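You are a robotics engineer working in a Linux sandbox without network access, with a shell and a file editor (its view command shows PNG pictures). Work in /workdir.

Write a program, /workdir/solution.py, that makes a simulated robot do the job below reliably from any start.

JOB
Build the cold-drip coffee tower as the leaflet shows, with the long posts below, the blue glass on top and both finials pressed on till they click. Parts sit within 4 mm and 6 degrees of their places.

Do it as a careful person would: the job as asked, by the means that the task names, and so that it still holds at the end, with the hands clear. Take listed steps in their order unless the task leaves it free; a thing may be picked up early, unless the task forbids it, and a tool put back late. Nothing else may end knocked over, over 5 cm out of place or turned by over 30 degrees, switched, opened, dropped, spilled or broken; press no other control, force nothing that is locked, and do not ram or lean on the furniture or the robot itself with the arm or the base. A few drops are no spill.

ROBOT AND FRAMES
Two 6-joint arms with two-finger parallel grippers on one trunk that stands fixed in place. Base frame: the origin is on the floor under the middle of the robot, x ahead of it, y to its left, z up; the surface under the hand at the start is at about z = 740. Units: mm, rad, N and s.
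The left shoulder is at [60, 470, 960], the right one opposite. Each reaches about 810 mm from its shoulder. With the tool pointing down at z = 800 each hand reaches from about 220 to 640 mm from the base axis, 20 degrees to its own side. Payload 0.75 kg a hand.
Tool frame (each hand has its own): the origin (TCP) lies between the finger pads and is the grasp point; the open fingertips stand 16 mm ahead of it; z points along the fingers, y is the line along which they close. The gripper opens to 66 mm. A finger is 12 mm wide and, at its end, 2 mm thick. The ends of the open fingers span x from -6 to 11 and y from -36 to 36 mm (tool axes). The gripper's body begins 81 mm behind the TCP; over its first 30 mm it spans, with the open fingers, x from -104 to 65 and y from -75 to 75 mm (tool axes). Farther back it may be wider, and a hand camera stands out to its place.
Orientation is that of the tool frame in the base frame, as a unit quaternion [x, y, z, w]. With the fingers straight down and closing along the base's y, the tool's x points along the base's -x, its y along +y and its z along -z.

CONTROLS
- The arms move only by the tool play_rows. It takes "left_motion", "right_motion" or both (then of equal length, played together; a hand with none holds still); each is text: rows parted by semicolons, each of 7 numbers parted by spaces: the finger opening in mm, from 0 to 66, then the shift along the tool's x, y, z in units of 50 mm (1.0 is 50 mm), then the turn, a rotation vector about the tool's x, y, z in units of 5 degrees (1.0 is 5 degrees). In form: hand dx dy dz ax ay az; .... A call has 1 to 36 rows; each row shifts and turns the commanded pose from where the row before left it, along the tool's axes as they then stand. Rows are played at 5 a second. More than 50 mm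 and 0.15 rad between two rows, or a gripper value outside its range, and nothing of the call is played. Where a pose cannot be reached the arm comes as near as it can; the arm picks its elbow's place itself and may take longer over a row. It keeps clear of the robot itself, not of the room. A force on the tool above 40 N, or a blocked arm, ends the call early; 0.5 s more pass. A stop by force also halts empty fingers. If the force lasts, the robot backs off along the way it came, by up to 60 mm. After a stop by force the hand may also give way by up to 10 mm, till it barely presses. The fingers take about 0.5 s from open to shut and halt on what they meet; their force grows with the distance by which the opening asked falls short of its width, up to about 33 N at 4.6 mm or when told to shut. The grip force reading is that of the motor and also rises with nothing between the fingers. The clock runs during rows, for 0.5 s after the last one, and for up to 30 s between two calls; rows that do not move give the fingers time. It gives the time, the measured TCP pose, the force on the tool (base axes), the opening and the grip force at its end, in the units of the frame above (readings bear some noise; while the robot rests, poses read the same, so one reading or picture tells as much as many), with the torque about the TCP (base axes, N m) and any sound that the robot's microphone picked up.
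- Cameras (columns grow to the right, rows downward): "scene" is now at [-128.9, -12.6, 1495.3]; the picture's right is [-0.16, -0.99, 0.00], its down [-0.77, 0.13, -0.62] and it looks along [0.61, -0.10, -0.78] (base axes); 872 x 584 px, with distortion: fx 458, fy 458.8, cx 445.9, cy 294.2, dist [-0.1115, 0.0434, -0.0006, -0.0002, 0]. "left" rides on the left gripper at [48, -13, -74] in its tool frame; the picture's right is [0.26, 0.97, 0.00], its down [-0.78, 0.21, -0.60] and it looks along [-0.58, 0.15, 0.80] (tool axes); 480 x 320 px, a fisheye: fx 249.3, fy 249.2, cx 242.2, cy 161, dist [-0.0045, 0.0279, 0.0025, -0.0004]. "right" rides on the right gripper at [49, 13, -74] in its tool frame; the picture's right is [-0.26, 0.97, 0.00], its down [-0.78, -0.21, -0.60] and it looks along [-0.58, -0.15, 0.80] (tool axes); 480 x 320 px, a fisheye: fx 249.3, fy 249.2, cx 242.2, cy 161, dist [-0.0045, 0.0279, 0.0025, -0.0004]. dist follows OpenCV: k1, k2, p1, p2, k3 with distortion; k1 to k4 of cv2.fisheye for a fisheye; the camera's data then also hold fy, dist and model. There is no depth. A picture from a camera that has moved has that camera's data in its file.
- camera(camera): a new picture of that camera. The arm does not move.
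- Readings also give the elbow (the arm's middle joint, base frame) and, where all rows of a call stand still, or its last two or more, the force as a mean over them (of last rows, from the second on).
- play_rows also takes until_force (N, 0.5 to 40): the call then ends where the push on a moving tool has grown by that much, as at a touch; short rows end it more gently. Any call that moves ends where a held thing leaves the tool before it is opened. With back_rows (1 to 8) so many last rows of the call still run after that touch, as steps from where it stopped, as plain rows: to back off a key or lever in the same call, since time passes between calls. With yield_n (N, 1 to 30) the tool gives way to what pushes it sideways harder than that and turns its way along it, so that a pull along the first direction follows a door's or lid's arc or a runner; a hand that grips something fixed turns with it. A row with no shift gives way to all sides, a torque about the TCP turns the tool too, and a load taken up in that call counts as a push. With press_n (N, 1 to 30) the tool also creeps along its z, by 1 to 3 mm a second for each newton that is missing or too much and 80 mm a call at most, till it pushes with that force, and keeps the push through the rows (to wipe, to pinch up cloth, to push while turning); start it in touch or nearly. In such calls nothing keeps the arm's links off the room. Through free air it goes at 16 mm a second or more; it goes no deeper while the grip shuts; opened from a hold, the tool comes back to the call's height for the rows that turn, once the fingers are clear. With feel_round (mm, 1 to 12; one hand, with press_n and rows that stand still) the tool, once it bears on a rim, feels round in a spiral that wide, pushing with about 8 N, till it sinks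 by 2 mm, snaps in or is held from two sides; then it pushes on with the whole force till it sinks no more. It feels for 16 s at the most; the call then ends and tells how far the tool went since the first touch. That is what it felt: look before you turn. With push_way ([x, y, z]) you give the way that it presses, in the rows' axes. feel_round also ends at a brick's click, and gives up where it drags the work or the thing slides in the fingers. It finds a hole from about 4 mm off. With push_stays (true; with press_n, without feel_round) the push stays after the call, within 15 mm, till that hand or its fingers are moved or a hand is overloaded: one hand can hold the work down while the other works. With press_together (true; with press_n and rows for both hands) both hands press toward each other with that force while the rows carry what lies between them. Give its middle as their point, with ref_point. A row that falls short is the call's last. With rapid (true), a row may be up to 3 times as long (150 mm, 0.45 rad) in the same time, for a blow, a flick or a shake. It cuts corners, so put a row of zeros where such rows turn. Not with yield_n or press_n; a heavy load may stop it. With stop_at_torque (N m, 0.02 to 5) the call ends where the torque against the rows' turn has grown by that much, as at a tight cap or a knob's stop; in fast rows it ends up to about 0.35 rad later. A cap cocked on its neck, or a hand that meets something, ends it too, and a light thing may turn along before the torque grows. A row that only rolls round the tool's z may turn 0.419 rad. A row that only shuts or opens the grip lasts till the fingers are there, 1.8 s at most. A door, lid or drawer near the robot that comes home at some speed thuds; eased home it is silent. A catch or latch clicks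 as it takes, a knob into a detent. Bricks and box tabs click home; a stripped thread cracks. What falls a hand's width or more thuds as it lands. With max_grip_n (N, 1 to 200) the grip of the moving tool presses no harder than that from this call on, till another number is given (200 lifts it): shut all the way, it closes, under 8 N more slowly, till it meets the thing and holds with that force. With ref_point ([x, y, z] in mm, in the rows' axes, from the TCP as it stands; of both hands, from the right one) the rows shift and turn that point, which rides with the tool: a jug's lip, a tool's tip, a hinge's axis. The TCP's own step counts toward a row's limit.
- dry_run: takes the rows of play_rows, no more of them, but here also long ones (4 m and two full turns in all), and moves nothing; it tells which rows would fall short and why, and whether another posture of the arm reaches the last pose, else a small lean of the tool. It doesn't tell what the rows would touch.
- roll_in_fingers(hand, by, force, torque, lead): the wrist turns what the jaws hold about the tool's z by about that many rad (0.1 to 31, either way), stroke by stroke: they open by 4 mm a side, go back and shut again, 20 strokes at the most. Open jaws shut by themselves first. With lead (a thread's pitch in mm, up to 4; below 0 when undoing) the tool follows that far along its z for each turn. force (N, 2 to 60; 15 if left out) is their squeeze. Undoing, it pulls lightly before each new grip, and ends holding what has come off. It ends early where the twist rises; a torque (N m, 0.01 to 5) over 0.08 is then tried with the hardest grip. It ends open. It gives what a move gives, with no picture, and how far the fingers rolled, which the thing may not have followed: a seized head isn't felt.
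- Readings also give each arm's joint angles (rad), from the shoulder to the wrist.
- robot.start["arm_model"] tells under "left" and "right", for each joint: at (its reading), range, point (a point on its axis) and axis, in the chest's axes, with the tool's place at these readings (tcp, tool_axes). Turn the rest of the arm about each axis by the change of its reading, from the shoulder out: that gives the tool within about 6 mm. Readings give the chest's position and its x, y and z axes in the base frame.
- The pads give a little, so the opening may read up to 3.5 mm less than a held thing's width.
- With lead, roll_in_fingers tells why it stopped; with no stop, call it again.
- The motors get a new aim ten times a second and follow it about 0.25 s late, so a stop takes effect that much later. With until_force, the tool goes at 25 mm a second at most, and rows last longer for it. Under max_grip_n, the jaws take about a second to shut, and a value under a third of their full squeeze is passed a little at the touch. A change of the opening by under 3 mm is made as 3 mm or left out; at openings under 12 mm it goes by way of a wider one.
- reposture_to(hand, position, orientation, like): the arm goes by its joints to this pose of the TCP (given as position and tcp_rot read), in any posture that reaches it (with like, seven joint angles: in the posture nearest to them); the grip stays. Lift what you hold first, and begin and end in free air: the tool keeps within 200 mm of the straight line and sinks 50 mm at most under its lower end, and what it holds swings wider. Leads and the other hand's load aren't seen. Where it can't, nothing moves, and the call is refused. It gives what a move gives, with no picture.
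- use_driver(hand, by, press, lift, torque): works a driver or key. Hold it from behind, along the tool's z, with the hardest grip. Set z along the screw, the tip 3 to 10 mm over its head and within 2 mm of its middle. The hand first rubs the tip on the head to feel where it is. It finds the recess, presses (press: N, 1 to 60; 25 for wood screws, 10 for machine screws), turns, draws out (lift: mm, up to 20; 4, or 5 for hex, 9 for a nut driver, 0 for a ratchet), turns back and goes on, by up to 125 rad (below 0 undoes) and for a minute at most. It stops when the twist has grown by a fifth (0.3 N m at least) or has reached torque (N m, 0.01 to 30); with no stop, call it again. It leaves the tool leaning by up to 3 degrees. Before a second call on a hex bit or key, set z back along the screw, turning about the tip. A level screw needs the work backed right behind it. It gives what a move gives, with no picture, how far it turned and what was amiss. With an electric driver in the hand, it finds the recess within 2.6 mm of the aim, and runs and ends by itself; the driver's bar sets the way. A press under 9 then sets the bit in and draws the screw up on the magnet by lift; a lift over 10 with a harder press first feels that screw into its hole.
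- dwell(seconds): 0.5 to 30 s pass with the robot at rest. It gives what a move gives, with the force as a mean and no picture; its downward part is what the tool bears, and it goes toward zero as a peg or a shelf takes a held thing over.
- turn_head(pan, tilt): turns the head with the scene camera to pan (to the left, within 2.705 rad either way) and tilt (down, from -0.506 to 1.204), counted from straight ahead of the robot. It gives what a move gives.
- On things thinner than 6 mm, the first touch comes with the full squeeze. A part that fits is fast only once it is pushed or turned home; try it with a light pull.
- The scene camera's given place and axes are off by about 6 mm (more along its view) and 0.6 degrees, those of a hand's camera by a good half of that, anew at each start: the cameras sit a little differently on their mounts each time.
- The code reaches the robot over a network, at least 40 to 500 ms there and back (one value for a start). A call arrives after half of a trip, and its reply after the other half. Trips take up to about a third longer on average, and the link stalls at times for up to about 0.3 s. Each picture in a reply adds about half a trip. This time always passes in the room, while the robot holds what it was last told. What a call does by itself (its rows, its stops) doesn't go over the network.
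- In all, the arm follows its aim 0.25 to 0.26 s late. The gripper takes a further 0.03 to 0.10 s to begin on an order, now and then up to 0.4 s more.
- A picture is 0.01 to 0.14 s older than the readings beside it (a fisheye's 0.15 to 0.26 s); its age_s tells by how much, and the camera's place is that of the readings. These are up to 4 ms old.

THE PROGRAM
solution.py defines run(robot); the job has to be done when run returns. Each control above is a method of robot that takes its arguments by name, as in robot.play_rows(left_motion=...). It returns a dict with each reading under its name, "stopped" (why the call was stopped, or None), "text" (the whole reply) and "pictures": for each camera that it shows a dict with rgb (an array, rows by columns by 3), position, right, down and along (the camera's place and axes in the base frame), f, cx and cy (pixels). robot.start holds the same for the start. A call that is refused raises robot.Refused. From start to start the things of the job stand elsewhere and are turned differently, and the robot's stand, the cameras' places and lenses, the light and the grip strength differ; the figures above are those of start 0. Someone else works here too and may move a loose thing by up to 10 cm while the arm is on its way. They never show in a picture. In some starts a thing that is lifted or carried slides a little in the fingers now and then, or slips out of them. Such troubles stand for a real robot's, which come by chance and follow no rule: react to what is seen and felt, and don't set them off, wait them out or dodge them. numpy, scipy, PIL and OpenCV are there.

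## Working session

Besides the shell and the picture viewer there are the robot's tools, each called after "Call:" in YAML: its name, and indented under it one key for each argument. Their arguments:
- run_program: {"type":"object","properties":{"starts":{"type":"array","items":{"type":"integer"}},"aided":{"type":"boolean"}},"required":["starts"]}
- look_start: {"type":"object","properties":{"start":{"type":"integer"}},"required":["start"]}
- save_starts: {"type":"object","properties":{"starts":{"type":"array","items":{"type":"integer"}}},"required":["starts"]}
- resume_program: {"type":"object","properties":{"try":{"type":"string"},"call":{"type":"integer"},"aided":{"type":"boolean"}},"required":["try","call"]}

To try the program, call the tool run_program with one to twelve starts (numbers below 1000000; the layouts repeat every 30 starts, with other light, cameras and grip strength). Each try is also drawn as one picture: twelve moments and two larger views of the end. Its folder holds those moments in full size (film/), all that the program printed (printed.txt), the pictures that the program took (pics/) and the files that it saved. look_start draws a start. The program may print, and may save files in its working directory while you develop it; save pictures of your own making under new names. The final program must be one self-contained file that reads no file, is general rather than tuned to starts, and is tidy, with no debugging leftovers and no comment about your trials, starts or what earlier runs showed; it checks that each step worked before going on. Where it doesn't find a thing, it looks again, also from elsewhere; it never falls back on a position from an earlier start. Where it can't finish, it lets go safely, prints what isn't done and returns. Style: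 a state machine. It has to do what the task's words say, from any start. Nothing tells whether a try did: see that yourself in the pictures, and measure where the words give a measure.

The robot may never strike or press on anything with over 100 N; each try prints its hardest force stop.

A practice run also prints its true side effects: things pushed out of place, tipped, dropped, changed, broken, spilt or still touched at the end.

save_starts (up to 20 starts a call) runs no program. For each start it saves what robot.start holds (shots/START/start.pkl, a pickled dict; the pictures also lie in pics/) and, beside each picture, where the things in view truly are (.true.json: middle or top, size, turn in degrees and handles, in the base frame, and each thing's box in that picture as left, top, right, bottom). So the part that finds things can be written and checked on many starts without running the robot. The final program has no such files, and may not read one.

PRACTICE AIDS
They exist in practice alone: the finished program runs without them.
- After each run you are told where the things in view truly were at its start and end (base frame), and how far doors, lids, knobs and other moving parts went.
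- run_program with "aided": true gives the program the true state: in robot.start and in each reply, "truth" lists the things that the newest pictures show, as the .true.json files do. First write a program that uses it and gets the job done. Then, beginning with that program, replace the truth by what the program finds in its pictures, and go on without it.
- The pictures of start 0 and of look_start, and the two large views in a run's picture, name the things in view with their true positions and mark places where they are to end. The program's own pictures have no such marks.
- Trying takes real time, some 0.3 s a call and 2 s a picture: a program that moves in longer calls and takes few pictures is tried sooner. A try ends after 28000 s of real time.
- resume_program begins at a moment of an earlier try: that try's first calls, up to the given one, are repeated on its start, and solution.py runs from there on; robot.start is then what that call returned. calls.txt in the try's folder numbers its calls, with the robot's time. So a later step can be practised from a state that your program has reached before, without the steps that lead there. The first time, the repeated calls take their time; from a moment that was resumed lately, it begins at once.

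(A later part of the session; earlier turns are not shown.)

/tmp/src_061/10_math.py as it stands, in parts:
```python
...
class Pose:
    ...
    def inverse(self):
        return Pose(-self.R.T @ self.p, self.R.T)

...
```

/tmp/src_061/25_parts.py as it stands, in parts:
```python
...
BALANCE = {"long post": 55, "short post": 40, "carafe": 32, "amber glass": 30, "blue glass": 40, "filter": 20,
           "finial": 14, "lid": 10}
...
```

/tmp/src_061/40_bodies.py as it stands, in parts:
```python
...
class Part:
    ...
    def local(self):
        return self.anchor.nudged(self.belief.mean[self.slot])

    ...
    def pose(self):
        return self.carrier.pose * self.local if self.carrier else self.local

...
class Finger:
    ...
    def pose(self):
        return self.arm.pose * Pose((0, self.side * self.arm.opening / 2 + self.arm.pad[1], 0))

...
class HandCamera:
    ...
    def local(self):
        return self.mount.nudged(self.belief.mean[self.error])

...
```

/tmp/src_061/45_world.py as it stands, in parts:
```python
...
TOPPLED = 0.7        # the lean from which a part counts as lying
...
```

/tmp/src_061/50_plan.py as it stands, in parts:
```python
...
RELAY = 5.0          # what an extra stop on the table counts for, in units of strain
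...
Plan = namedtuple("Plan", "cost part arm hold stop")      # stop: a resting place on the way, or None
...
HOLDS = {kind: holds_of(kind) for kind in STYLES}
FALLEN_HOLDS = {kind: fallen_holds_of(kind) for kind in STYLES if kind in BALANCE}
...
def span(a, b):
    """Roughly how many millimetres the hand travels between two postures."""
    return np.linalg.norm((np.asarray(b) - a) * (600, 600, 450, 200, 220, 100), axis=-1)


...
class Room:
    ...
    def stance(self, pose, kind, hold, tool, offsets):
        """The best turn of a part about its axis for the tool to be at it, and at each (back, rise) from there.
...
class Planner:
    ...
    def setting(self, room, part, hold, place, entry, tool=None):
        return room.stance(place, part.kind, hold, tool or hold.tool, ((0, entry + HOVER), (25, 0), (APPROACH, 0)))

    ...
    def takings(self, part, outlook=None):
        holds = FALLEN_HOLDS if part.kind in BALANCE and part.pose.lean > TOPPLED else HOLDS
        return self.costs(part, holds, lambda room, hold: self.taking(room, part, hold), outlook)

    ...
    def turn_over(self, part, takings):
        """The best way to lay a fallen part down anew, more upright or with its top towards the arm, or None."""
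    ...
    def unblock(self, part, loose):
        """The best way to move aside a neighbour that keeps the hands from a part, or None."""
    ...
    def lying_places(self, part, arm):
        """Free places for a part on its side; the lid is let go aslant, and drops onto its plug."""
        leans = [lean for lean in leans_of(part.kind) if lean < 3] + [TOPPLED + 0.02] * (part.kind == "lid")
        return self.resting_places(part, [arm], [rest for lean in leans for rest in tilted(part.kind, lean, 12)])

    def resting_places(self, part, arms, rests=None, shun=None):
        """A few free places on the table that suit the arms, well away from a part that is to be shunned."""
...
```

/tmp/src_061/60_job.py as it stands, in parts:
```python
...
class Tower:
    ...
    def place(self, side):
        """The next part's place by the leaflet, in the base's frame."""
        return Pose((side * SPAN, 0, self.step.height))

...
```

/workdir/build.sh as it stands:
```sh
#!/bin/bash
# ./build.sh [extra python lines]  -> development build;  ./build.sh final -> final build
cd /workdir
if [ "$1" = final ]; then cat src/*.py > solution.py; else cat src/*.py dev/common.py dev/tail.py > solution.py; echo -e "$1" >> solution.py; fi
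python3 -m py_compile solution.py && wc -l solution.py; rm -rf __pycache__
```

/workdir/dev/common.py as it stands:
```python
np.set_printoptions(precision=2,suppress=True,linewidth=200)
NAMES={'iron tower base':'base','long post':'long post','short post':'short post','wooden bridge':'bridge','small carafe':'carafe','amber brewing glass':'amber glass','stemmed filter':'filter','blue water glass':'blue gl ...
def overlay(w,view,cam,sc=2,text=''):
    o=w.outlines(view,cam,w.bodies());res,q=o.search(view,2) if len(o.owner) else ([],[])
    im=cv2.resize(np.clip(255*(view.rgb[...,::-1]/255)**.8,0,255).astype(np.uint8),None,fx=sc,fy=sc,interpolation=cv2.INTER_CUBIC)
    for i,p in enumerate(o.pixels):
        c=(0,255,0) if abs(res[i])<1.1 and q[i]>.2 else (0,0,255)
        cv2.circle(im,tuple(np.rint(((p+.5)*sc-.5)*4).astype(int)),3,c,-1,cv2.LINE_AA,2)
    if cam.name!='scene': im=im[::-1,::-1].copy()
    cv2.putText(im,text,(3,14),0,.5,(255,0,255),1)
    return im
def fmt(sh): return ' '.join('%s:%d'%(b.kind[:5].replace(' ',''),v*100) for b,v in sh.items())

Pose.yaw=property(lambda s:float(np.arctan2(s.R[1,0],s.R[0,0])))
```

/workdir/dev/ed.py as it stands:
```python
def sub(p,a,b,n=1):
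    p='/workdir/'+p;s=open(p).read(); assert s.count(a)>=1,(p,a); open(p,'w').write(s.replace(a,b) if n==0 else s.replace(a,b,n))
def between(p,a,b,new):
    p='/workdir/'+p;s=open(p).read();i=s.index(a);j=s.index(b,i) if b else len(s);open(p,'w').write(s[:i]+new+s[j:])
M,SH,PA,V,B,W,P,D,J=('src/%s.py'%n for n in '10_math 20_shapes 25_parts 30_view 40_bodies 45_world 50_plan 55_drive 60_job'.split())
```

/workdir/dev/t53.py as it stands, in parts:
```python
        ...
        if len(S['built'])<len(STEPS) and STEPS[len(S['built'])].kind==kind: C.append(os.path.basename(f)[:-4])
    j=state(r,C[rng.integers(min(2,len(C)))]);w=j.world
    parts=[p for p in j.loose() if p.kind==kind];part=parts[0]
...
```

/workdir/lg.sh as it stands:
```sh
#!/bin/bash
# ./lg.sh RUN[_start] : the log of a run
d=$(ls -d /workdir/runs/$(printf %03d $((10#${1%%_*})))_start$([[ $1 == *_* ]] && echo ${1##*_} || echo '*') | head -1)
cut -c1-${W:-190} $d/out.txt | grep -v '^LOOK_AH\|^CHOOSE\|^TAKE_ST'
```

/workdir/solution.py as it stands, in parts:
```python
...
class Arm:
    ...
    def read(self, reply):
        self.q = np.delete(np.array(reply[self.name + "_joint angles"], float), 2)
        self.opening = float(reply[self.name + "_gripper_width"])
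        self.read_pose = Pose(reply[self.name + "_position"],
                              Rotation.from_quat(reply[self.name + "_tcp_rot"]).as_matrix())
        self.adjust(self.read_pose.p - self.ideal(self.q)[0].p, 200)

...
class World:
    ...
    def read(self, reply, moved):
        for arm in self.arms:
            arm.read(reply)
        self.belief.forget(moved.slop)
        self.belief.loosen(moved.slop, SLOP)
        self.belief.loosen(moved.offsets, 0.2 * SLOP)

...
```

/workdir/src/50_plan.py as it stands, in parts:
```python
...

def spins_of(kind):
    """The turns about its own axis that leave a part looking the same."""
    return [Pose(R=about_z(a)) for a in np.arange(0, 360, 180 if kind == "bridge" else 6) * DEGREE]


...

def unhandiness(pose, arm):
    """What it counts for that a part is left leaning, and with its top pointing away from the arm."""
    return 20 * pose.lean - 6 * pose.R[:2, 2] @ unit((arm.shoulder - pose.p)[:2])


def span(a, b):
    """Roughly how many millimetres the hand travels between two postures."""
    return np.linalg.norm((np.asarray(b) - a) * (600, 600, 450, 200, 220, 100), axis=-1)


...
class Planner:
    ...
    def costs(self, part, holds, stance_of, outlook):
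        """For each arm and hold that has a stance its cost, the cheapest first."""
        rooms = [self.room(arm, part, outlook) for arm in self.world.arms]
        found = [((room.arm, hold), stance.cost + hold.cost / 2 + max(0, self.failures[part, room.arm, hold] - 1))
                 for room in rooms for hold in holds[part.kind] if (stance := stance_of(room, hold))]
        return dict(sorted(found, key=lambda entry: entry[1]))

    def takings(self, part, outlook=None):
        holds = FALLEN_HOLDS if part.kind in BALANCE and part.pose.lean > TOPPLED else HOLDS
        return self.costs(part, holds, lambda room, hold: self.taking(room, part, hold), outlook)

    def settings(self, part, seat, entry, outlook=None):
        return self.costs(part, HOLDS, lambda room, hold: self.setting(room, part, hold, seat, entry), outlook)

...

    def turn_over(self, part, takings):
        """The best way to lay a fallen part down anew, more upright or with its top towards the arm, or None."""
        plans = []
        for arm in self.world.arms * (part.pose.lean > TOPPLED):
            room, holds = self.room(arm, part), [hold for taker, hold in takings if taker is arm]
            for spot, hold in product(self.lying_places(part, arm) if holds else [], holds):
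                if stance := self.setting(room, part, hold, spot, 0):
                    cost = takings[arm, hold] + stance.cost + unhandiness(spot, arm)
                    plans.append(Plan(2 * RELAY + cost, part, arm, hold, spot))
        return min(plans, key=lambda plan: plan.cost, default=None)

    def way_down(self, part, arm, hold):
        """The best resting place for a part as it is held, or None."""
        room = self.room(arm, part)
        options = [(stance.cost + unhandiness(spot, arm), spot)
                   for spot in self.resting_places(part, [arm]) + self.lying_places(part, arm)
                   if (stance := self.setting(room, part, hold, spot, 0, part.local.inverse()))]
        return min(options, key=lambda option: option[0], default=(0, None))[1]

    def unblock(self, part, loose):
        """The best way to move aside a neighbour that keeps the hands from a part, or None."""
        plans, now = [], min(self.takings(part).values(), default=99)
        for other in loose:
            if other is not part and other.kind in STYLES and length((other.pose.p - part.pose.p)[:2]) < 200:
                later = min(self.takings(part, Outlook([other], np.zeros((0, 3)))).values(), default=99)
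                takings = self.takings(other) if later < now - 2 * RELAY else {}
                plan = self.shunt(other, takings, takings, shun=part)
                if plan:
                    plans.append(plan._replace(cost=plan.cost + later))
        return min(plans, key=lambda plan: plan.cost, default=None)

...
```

```bash
cd /workdir/dev; export OMP_NUM_THREADS=1; sed -i 's/^    j=state(r,C\[rng/    if not C: continue\n&/' t53.py; cat > e61.py <<'E'
from ed import *
between(P,'def unhandiness(pose, arm):','def span(a, b):','')
sub(P,'''def spins_of(kind):''','''def holds_at(kind, pose):
    return (FALLEN_HOLDS if kind in BALANCE and pose.lean > TOPPLED else HOLDS)[kind]


def spins_of(kind):''')
sub(P,"for room in rooms for hold in holds[part.kind] if","for room in rooms for hold in holds if")
sub(P,'''        holds = FALLEN_HOLDS if part.kind in BALANCE and part.pose.lean > TOPPLED else HOLDS
        return self.costs(part, holds, lambda''','''        return self.costs(part, holds_at(part.kind, part.pose), lambda''')
sub(P,"self.costs(part, HOLDS, lambda","self.costs(part, HOLDS[part.kind], lambda")
between(P,'    def turn_over(self','    def unblock(','''    def turn_over(self, part, takings):
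        """The best way to lay a fallen part down anew, more upright or where it is easier to take, or None."""
        plans = []
        for arm in self.world.arms * (part.pose.lean > TOPPLED):
            room, holds = self.room(arm, part), [hold for taker, hold in takings if taker is arm]
            for spot in self.lying_places(part, arm) if holds else []:
                options = ((takings[arm, hold] + stance.cost, hold) for hold in holds
                           if (stance := self.setting(room, part, hold, spot, 0)))
                for cost, hold in islice(options, 1):
                    plans.append(Plan(2 * RELAY + cost + self.unhandiness(room, part, spot), part, arm, hold, spot))
        return min(plans, key=lambda plan: plan.cost, default=None)

    def way_down(self, part, arm, hold):
        """The best resting place for a part as it is held, or None."""
        room = self.room(arm, part)
        for spots in (self.resting_places(part, [arm]), self.lying_places(part, arm)):
            options = [(stance.cost + self.unhandiness(room, part, spot), spot) for spot in spots
                       if (stance := self.setting(room, part, hold, spot, 0, part.local.inverse()))]
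            if options:
                return min(options, key=lambda option: option[0])[1]
        return None

    def unhandiness(self, room, part, place):
        """What it counts for that a part is left in this place: by its lean, and by the best hold to be had there."""
        costs = (stance.cost + 3 * hold.cost for hold in holds_at(part.kind, place)
                 if (stance := self.setting(room, part, hold, place, 0)))
        return 20 * place.lean + min(islice(costs, 3), default=60)

''')
E
python3 e61.py; sleep 200; cat /tmp/a1.txt | tail -n +10; python3 t50.py | grep -E "^(\(|None|s3)"
```

```text
61_128 finial [ 244. -160.  750.] 87 [-0.9 -0.3] r95>87 r55>0 r20 cpu 14
61_108 finial [ 370. -178.  750.] 87 [1. 0.] r55>0 l20 cpu 11
61_113 finial [ 334. -369.  764.] 180 [ 0. -0.] r140>87 r55>0 r30 cpu 35
61_113 finial [ 347. -359.  750.] 87 [-0.3 -0.9] r50>0 r30 cpu 9
61_110 finial [ 429. -316.  750.] 87 [-0.9  0.3] r50>0 r50 cpu 8
61_110 finial [ 352. -222.  750.] 87 [-0.3 -0.9] r50>0 r50 cpu 12
61_113 finial [ 348. -329.  750.] 87 [-1.   0.2] r75>87 r55>0 r30 cpu 37
61_158 finial [290.  68. 750.] 87 [ 0.9 -0.5] l55>0 r20 cpu 17
61_106 finial [ 282. -174.  750.] 87 [ 0.9 -0.3] r55>0 l30 cpu 17
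61_106 finial [ 358. -320.  750.] 87 [-0.6  0.8] r50>0 l30 cpu 11
61_113 finial [524.   5. 750.] 87 [-0.6  0.8] l55>0 r30 cpu 11
61_104 finial [496. -22. 750.] 87 [-0.8  0.6] r90>87 r50>0 l20 cpu 18
61_104 finial [ 283. -220.  750.] 87 [0.6 0.8] r100>87 r50>0 l30 cpu 29
61_110 finial [453.  45. 750.] 87 [-0.6  0.8] l55>0 r50 cpu 14
61_105 finial [ 358. -232.  764.] 180 [ 0. -0.] r140>87 r55>0 r20 cpu 13
s318_choose [ 325.1 -202.7  750.5] 87.86754402715704 [-0.8  0.6  0. ]
None
(np.float64(45.5), 'right', 75, array([ 540. , -342. ,  749.7]), array([0., 1., 0.]))
s339_choose [ 550.6 -325.2  749.7] 87.17082416236971 [-0.9 -0.5  0. ]
None
(np.float64(47.4), 'right', 75, array([ 540. , -342. ,  749.7]), array([0., 1., 0.]))
```

```bash
cd /workdir/dev; export OMP_NUM_THREADS=1; (TAG=o timeout 570 python3 t53.py finial 24 1 > /tmp/b1.txt 2>&1 &) ; TAG=p timeout 570 python3 t53.py "lid,filter,amber glass,blue glass,short post,long post,carafe" 28 2 > /tmp/b2.txt 2>&1; sleep 100; cat /tmp/b1.txt /tmp/b2.txt
```

```text
61_109 finial [541. -75. 764.] 180 [-0.  0.] r140>87 l55>0 l20 cpu 14
61_107 finial [362.  90. 750.] 87 [ 0.5 -0.9] l95>87 l50>0 r30 cpu 23
61_110 finial [ 304. -206.  750.] 87 [-1.   0.2] r85>87 r50>0 r20 cpu 17
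61_109 finial [385.   4. 764.] 180 [-0. -0.] r140>87 l55>0 r55 cpu 38
61_105 finial [ 542. -304.  750.] 87 [ 0.9 -0.3] r90>87 r50>0 r50 cpu 34
61_108 finial [409.  -6. 750.] 87 [ 0.5 -0.9] r45>0 l20 cpu 6
61_110 finial [ 302. -244.  750.] 87 [0.9 0.3] r50>0 r20 cpu 3
61_112 finial [648.  -6. 764.] 180 [0. 0.] TROUBLE cpu 1
61_128 finial [303. -59. 764.] 180 [-0.  0.] r140>87 r70>87 r50>0 r20 cpu 25
61_128 finial [ 244. -160.  750.] 87 [-0.9 -0.3] r95>87 r50>0 r20 cpu 17
61_108 finial [ 370. -178.  750.] 87 [1. 0.] r55>0 l20 cpu 6
61_113 finial [ 334. -369.  764.] 180 [ 0. -0.] r140>87 r55>0 r30 cpu 27
61_113 finial [ 347. -359.  750.] 87 [-0.3 -0.9] r50>0 r30 cpu 7
61_110 finial [ 429. -316.  750.] 87 [-0.9  0.3] r50>0 r50 cpu 9
61_110 finial [ 352. -222.  750.] 87 [-0.3 -0.9] r50>0 r50 cpu 12
61_113 finial [ 348. -329.  750.] 87 [-1.   0.2] r75>87 r50>0 r30 cpu 31
61_158 finial [290.  68. 750.] 87 [ 0.9 -0.5] l55>0 r20 cpu 22
61_106 finial [ 282. -174.  750.] 87 [ 0.9 -0.3] r55>0 l30 cpu 13
61_106 finial [ 358. -320.  750.] 87 [-0.6  0.8] r50>0 l30 cpu 6
61_113 finial [524.   5. 750.] 87 [-0.6  0.8] l55>0 r30 cpu 7
61_104 finial [496. -22. 750.] 87 [-0.8  0.6] r90>87 r45>0 l20 cpu 17
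61_104 finial [ 283. -220.  750.] 87 [0.6 0.8] r100>87 r45>0 l30 cpu 22
61_110 finial [453.  45. 750.] 87 [-0.6  0.8] l55>0 r50 cpu 13
61_105 finial [ 358. -232.  764.] 180 [ 0. -0.] r140>87 r55>0 r20 cpu 16
61_128 lid [ 232. -523.  770.] 180 [0. 0.] r140>139 r95>41 r20 cpu 52
61_113 filter [ 497. -239.  758.] 99 [-0.2 -1. ] r55>0 r20 cpu 5
61_107 amber glass [ 422. -389.  798.] 180 [0. 0.] r130>70 r55>0 l40 cpu 17
61_111 blue glass [ 560. -329.  820.] 180 [ 0. -0.] r130>90 r55>0 r55 cpu 10
61_106 short post [ 412. -118.  750.] 90 [-0.9  0.3] r65>0 l30 cpu 8
61_128 long post [636. 225. 750.] 90 [-0.8 -0.6] l85>0 r20 cpu 6
61_128 carafe [ 403. -339.  769.] 89 [0. 1.] r50>0 r10 cpu 6
61_113 lid [ 319. -250.  770.] 180 [0. 0.] r140>139 r95>41 r20 cpu 65
61_104 filter [370. -34. 758.] 99 [ 0.6 -0.8] r60>0 l20 cpu 5
61_105 amber glass [ 392. -448.  768.] 90 [1. 0.] r55>0 r20 cpu 2
61_107 blue glass [667.   3. 769.] 90 [-0.5 -0.9] r40>0 l40 cpu 3
61_158 short post [374.  98. 750.] 90 [ 0.2 -1. ] l110>90 l55>0 r20 cpu 14
61_111 long post [ 526. -164.  750.] 90 [0.9 0.3] r100>90 r55>0 r20 cpu 11
61_112 carafe [ 471. -421.  769.] 89 [ 0.9 -0.3] r60>0 r20 cpu 3
61_113 lid [633. -28. 770.] 180 [ 0. -0.] TROUBLE cpu 1
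61_111 filter [ 374. -182.  758.] 99 [-0.9  0.5] r80>0 r50 cpu 6
61_112 amber glass [ 396. -497.  768.] 90 [0.2 1. ] r50>0 r20 cpu 4
61_108 short post [435. -46. 750.] 90 [-0.3  0.9] l60>0 r30 cpu 4
61_106 long post [582. 110. 750.] 90 [-1.   0.2] TROUBLE cpu 6
61_109 carafe [604. 146. 769.] 89 [-0.9 -0.5] (short post)l10>0 l50>0 r40 cpu 13
61_110 lid [ 480. -423.  770.] 180 [-0. -0.] r140>139 r95>41 r50 cpu 46
61_112 filter [676. -88. 758.] 99 [-0.8 -0.6] r55>0 r20 cpu 7
61_108 amber glass [ 396. -254.  768.] 90 [0.2 1. ] r55>0 l20 cpu 4
61_110 blue glass [ 513. -313.  769.] 90 [-0.2 -1. ] r50>0 r30 cpu 3
61_128 short post [361. 165. 750.] 90 [0. 1.] l55>0 r20 cpu 5
61_106 long post [474. 425. 750.] 90 [-0.2 -1. ] l60>0 l30 cpu 3
61_111 carafe [ 494. -182.  816.] 180 [0. 0.] r130>89 r40>0 r30 cpu 13
```

```bash
cd /workdir; grep -n "unhandiness\|holds_at" src/*; ./build.sh "RESUME=('061_start106','s339_choose');STOP_AT=11"; grep -n "RESUME" dev/tail.py | cut -c1-260; sed -n '338,341p' runs/061_start106/calls.txt | cut -c1-120
```

```text
src/50_plan.py:82:def holds_at(kind, pose):
src/50_plan.py:270:        return self.costs(part, holds_at(part.kind, part.pose), lambda room, hold: self.taking(room, part, hold), outlook)
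src/50_plan.py:310:                    plans.append(Plan(2 * RELAY + cost + self.unhandiness(room, part, spot), part, arm, hold, spot))
src/50_plan.py:317:            options = [(stance.cost + self.unhandiness(room, part, spot), spot) for spot in spots
src/50_plan.py:323:    def unhandiness(self, room, part, place):
src/50_plan.py:325:        costs = (stance.cost + 3 * hold.cost for hold in holds_at(part.kind, place)
2499 solution.py
147:FRESH=False;BLIND=();NDROPS=0;SEED=0;DROPSTEPS=range(13);MORE=[];STOP_AT=99;OVERLAYS=True;RESUME=None;T0=time.time()
151:        if RESUME:
152:            d,name=RESUME;p.start=pickle.load(open('/workdir/runs/%s/dump/start.pkl'%d,'rb'));j=Dev(p);p.n=int(name[1:4]);restore(j,pickle.load(open('/workdir/runs/%s/dump/%s.pkl'%(d,name),'rb')))
159:        if NDROPS and not RESUME:
338 631.2 s camera
339 631.9 s camera
340 647.7 s play_rows
341 647.8 s camera
```

Call:
resume_program:
  try: "061_start106"
  call: 339

```text
start 106: the program ran to its end; ended at 756 s after 66 calls; force stops 0; side effects: none; picture: runs/062_start106/film.png
truly, at the start (base frame, mm): iron tower base middle [492.0, -4.0, 759.0], turned 52.0 degrees; long post middle [527.0, 291.0, 817.0], turned -59.0 degrees; short post middle [578.0, 205.0, 797.0], turned -59.0 degrees; wooden bridge middle [313.0, 176.0, 746.0], turned -72.0 degrees; long post middle [553.0, 248.0, 817.0], turned -59.0 degrees; short post middle [604.0, 162.0, 797.0], turned -59.0 degrees; wooden bridge middle [430.0, 210.0, 746.0], turned -90.0 degrees; small carafe middle [542.0, -288.0, 778.0], turned 177.0 degrees; amber brewing glass middle [537.0, -197.0, 769.0], turned -116.0 degrees; stemmed filter middle [317.0, -265.0, 774.0], turned -33.0 degrees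; blue water glass middle [396.0, -428.0, 780.0], turned -129.0 degrees; wooden lid middle [437.0, -204.0, 755.0], turned 56.0 degrees; brass finial middle [324.0, -157.0, 752.0], turned -84.0 degrees; brass finial middle [340.0, -201.0, 752.0], turned -143.0 degrees; juice beaker middle [395.0, 855.0, 773.0], turned -90.0 degrees; auger middle [390.0, 945.0, 778.0], turned -90.0 degrees
truly, at the end (base frame, mm): iron tower base middle [492.0, -4.0, 759.0], turned 52.0 degrees; long post middle [450.0, -58.0, 827.0], turned -104.0 degrees; short post middle [533.0, 50.0, 924.0], turned -78.0 degrees; wooden bridge middle [493.0, -4.0, 871.0], turned -127.0 degrees; long post middle [533.0, 50.0, 827.0], turned -74.0 degrees; short post middle [450.0, -58.0, 924.0], turned -97.0 degrees; wooden bridge middle [491.0, -3.0, 954.0], turned -127.0 degrees; small carafe middle [492.0, -4.0, 798.0], turned -154.0 degrees; amber brewing glass middle [492.0, -4.0, 886.0], turned -76.0 degrees; stemmed filter middle [492.0, -3.0, 895.0], turned 49.0 degrees; blue water glass middle [396.0, -428.0, 780.0], turned -129.0 degrees; wooden lid middle [437.0, -204.0, 755.0], turned 56.0 degrees; brass finial middle [533.0, 50.0, 973.0], turned -67.0 degrees; brass finial middle [450.0, -58.0, 973.0], turned 54.0 degrees; peg board middle [567.0, 228.0, 752.0], turned -59.0 degrees
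```

```bash
cd /workdir; W=170 ./lg.sh 62_106 | grep -E "^(APPROACH|##|END)|seated" | cut -c1-150; ./build.sh final; awk 'length>124{print FILENAME": "FNR": "length}' solution.py; python3 -m pyflakes solution.py 2>&1 | head; python3 -c "import ast;ast.parse(open('solution.py').read())"; grep -n -i "open(\|pickle\|truth\|start [0-9]\|debug\|TODO" solution.py | head; head -50 solution.py
```

```text
APPROACH [10] call 339 t 0 real 1282 finial right pitch 75 w 21 side -1 stop [ 540.  -342.   749.7] at [ 550.6 -325.2  749.7]
APPROACH [10] call 359 t 682 real 1365 finial right pitch 50 w 21 side -1 stop [ 530. -270.  740.] at [ 541.  -342.5  749.7]
APPROACH [10] call 377 t 714 real 1420 finial right pitch 20 w 21 side -1 stop None at [ 530.2 -270.7  740. ]
   seated finial [-0.   0.7 -0.5] lean 0.2
END real 1535 /workdir/runs/062_start106 True
2318 solution.py
python3.13: No module named pyflakes
"""Builds the cold-drip coffee tower.

Shape models of the parts and the fingers are fitted to the pictures of all three cameras; one filter joins what they
tell about the parts, the cameras and the arms' own errors. A state machine (Job) takes one part after another in the
leaflet's order: one hand carries, the other hand's camera watches the joint, and each seat is checked before going on.
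Units are millimetres, radians and newtons.
"""

from collections import Counter, namedtuple
from contextlib import suppress
from functools import partial
from itertools import islice, product

import cv2
import numpy as np
from scipy.linalg import block_diag
from scipy.spatial import ConvexHull, cKDTree
from scipy.spatial.transform import Rotation

# ---------------------------------------------------------------- frames

UP = np.array([0.0, 0.0, 1.0])
TABLE = 740.0
DEGREE = np.pi / 180


def unit(v):
    return v / np.maximum(np.linalg.norm(v, axis=-1, keepdims=True), 1e-12)


def length(v):
    return float(np.linalg.norm(v))


def wrap(angle):
    return (angle + np.pi) % (2 * np.pi) - np.pi


def turn(vector):
    """Rotation matrix of a rotation vector."""
    return cv2.Rodrigues(np.asarray(vector, float))[0]


def turn_vector(matrix):
    return Rotation.from_matrix(matrix).as_rotvec()


def about_y(angle):
    c, s = np.cos(angle), np.sin(angle)
    return np.array([[c, 0, s], [0, 1, 0], [-s, 0, c]])
```

```bash
cd /workdir; cp solution.py /tmp/final_063.py; rm -rf /tmp/src_063; cp -r src /tmp/src_063; md5sum solution.py
```

```text
7f2f66237f1083e3d17a8c0aedbb871c  solution.py
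```

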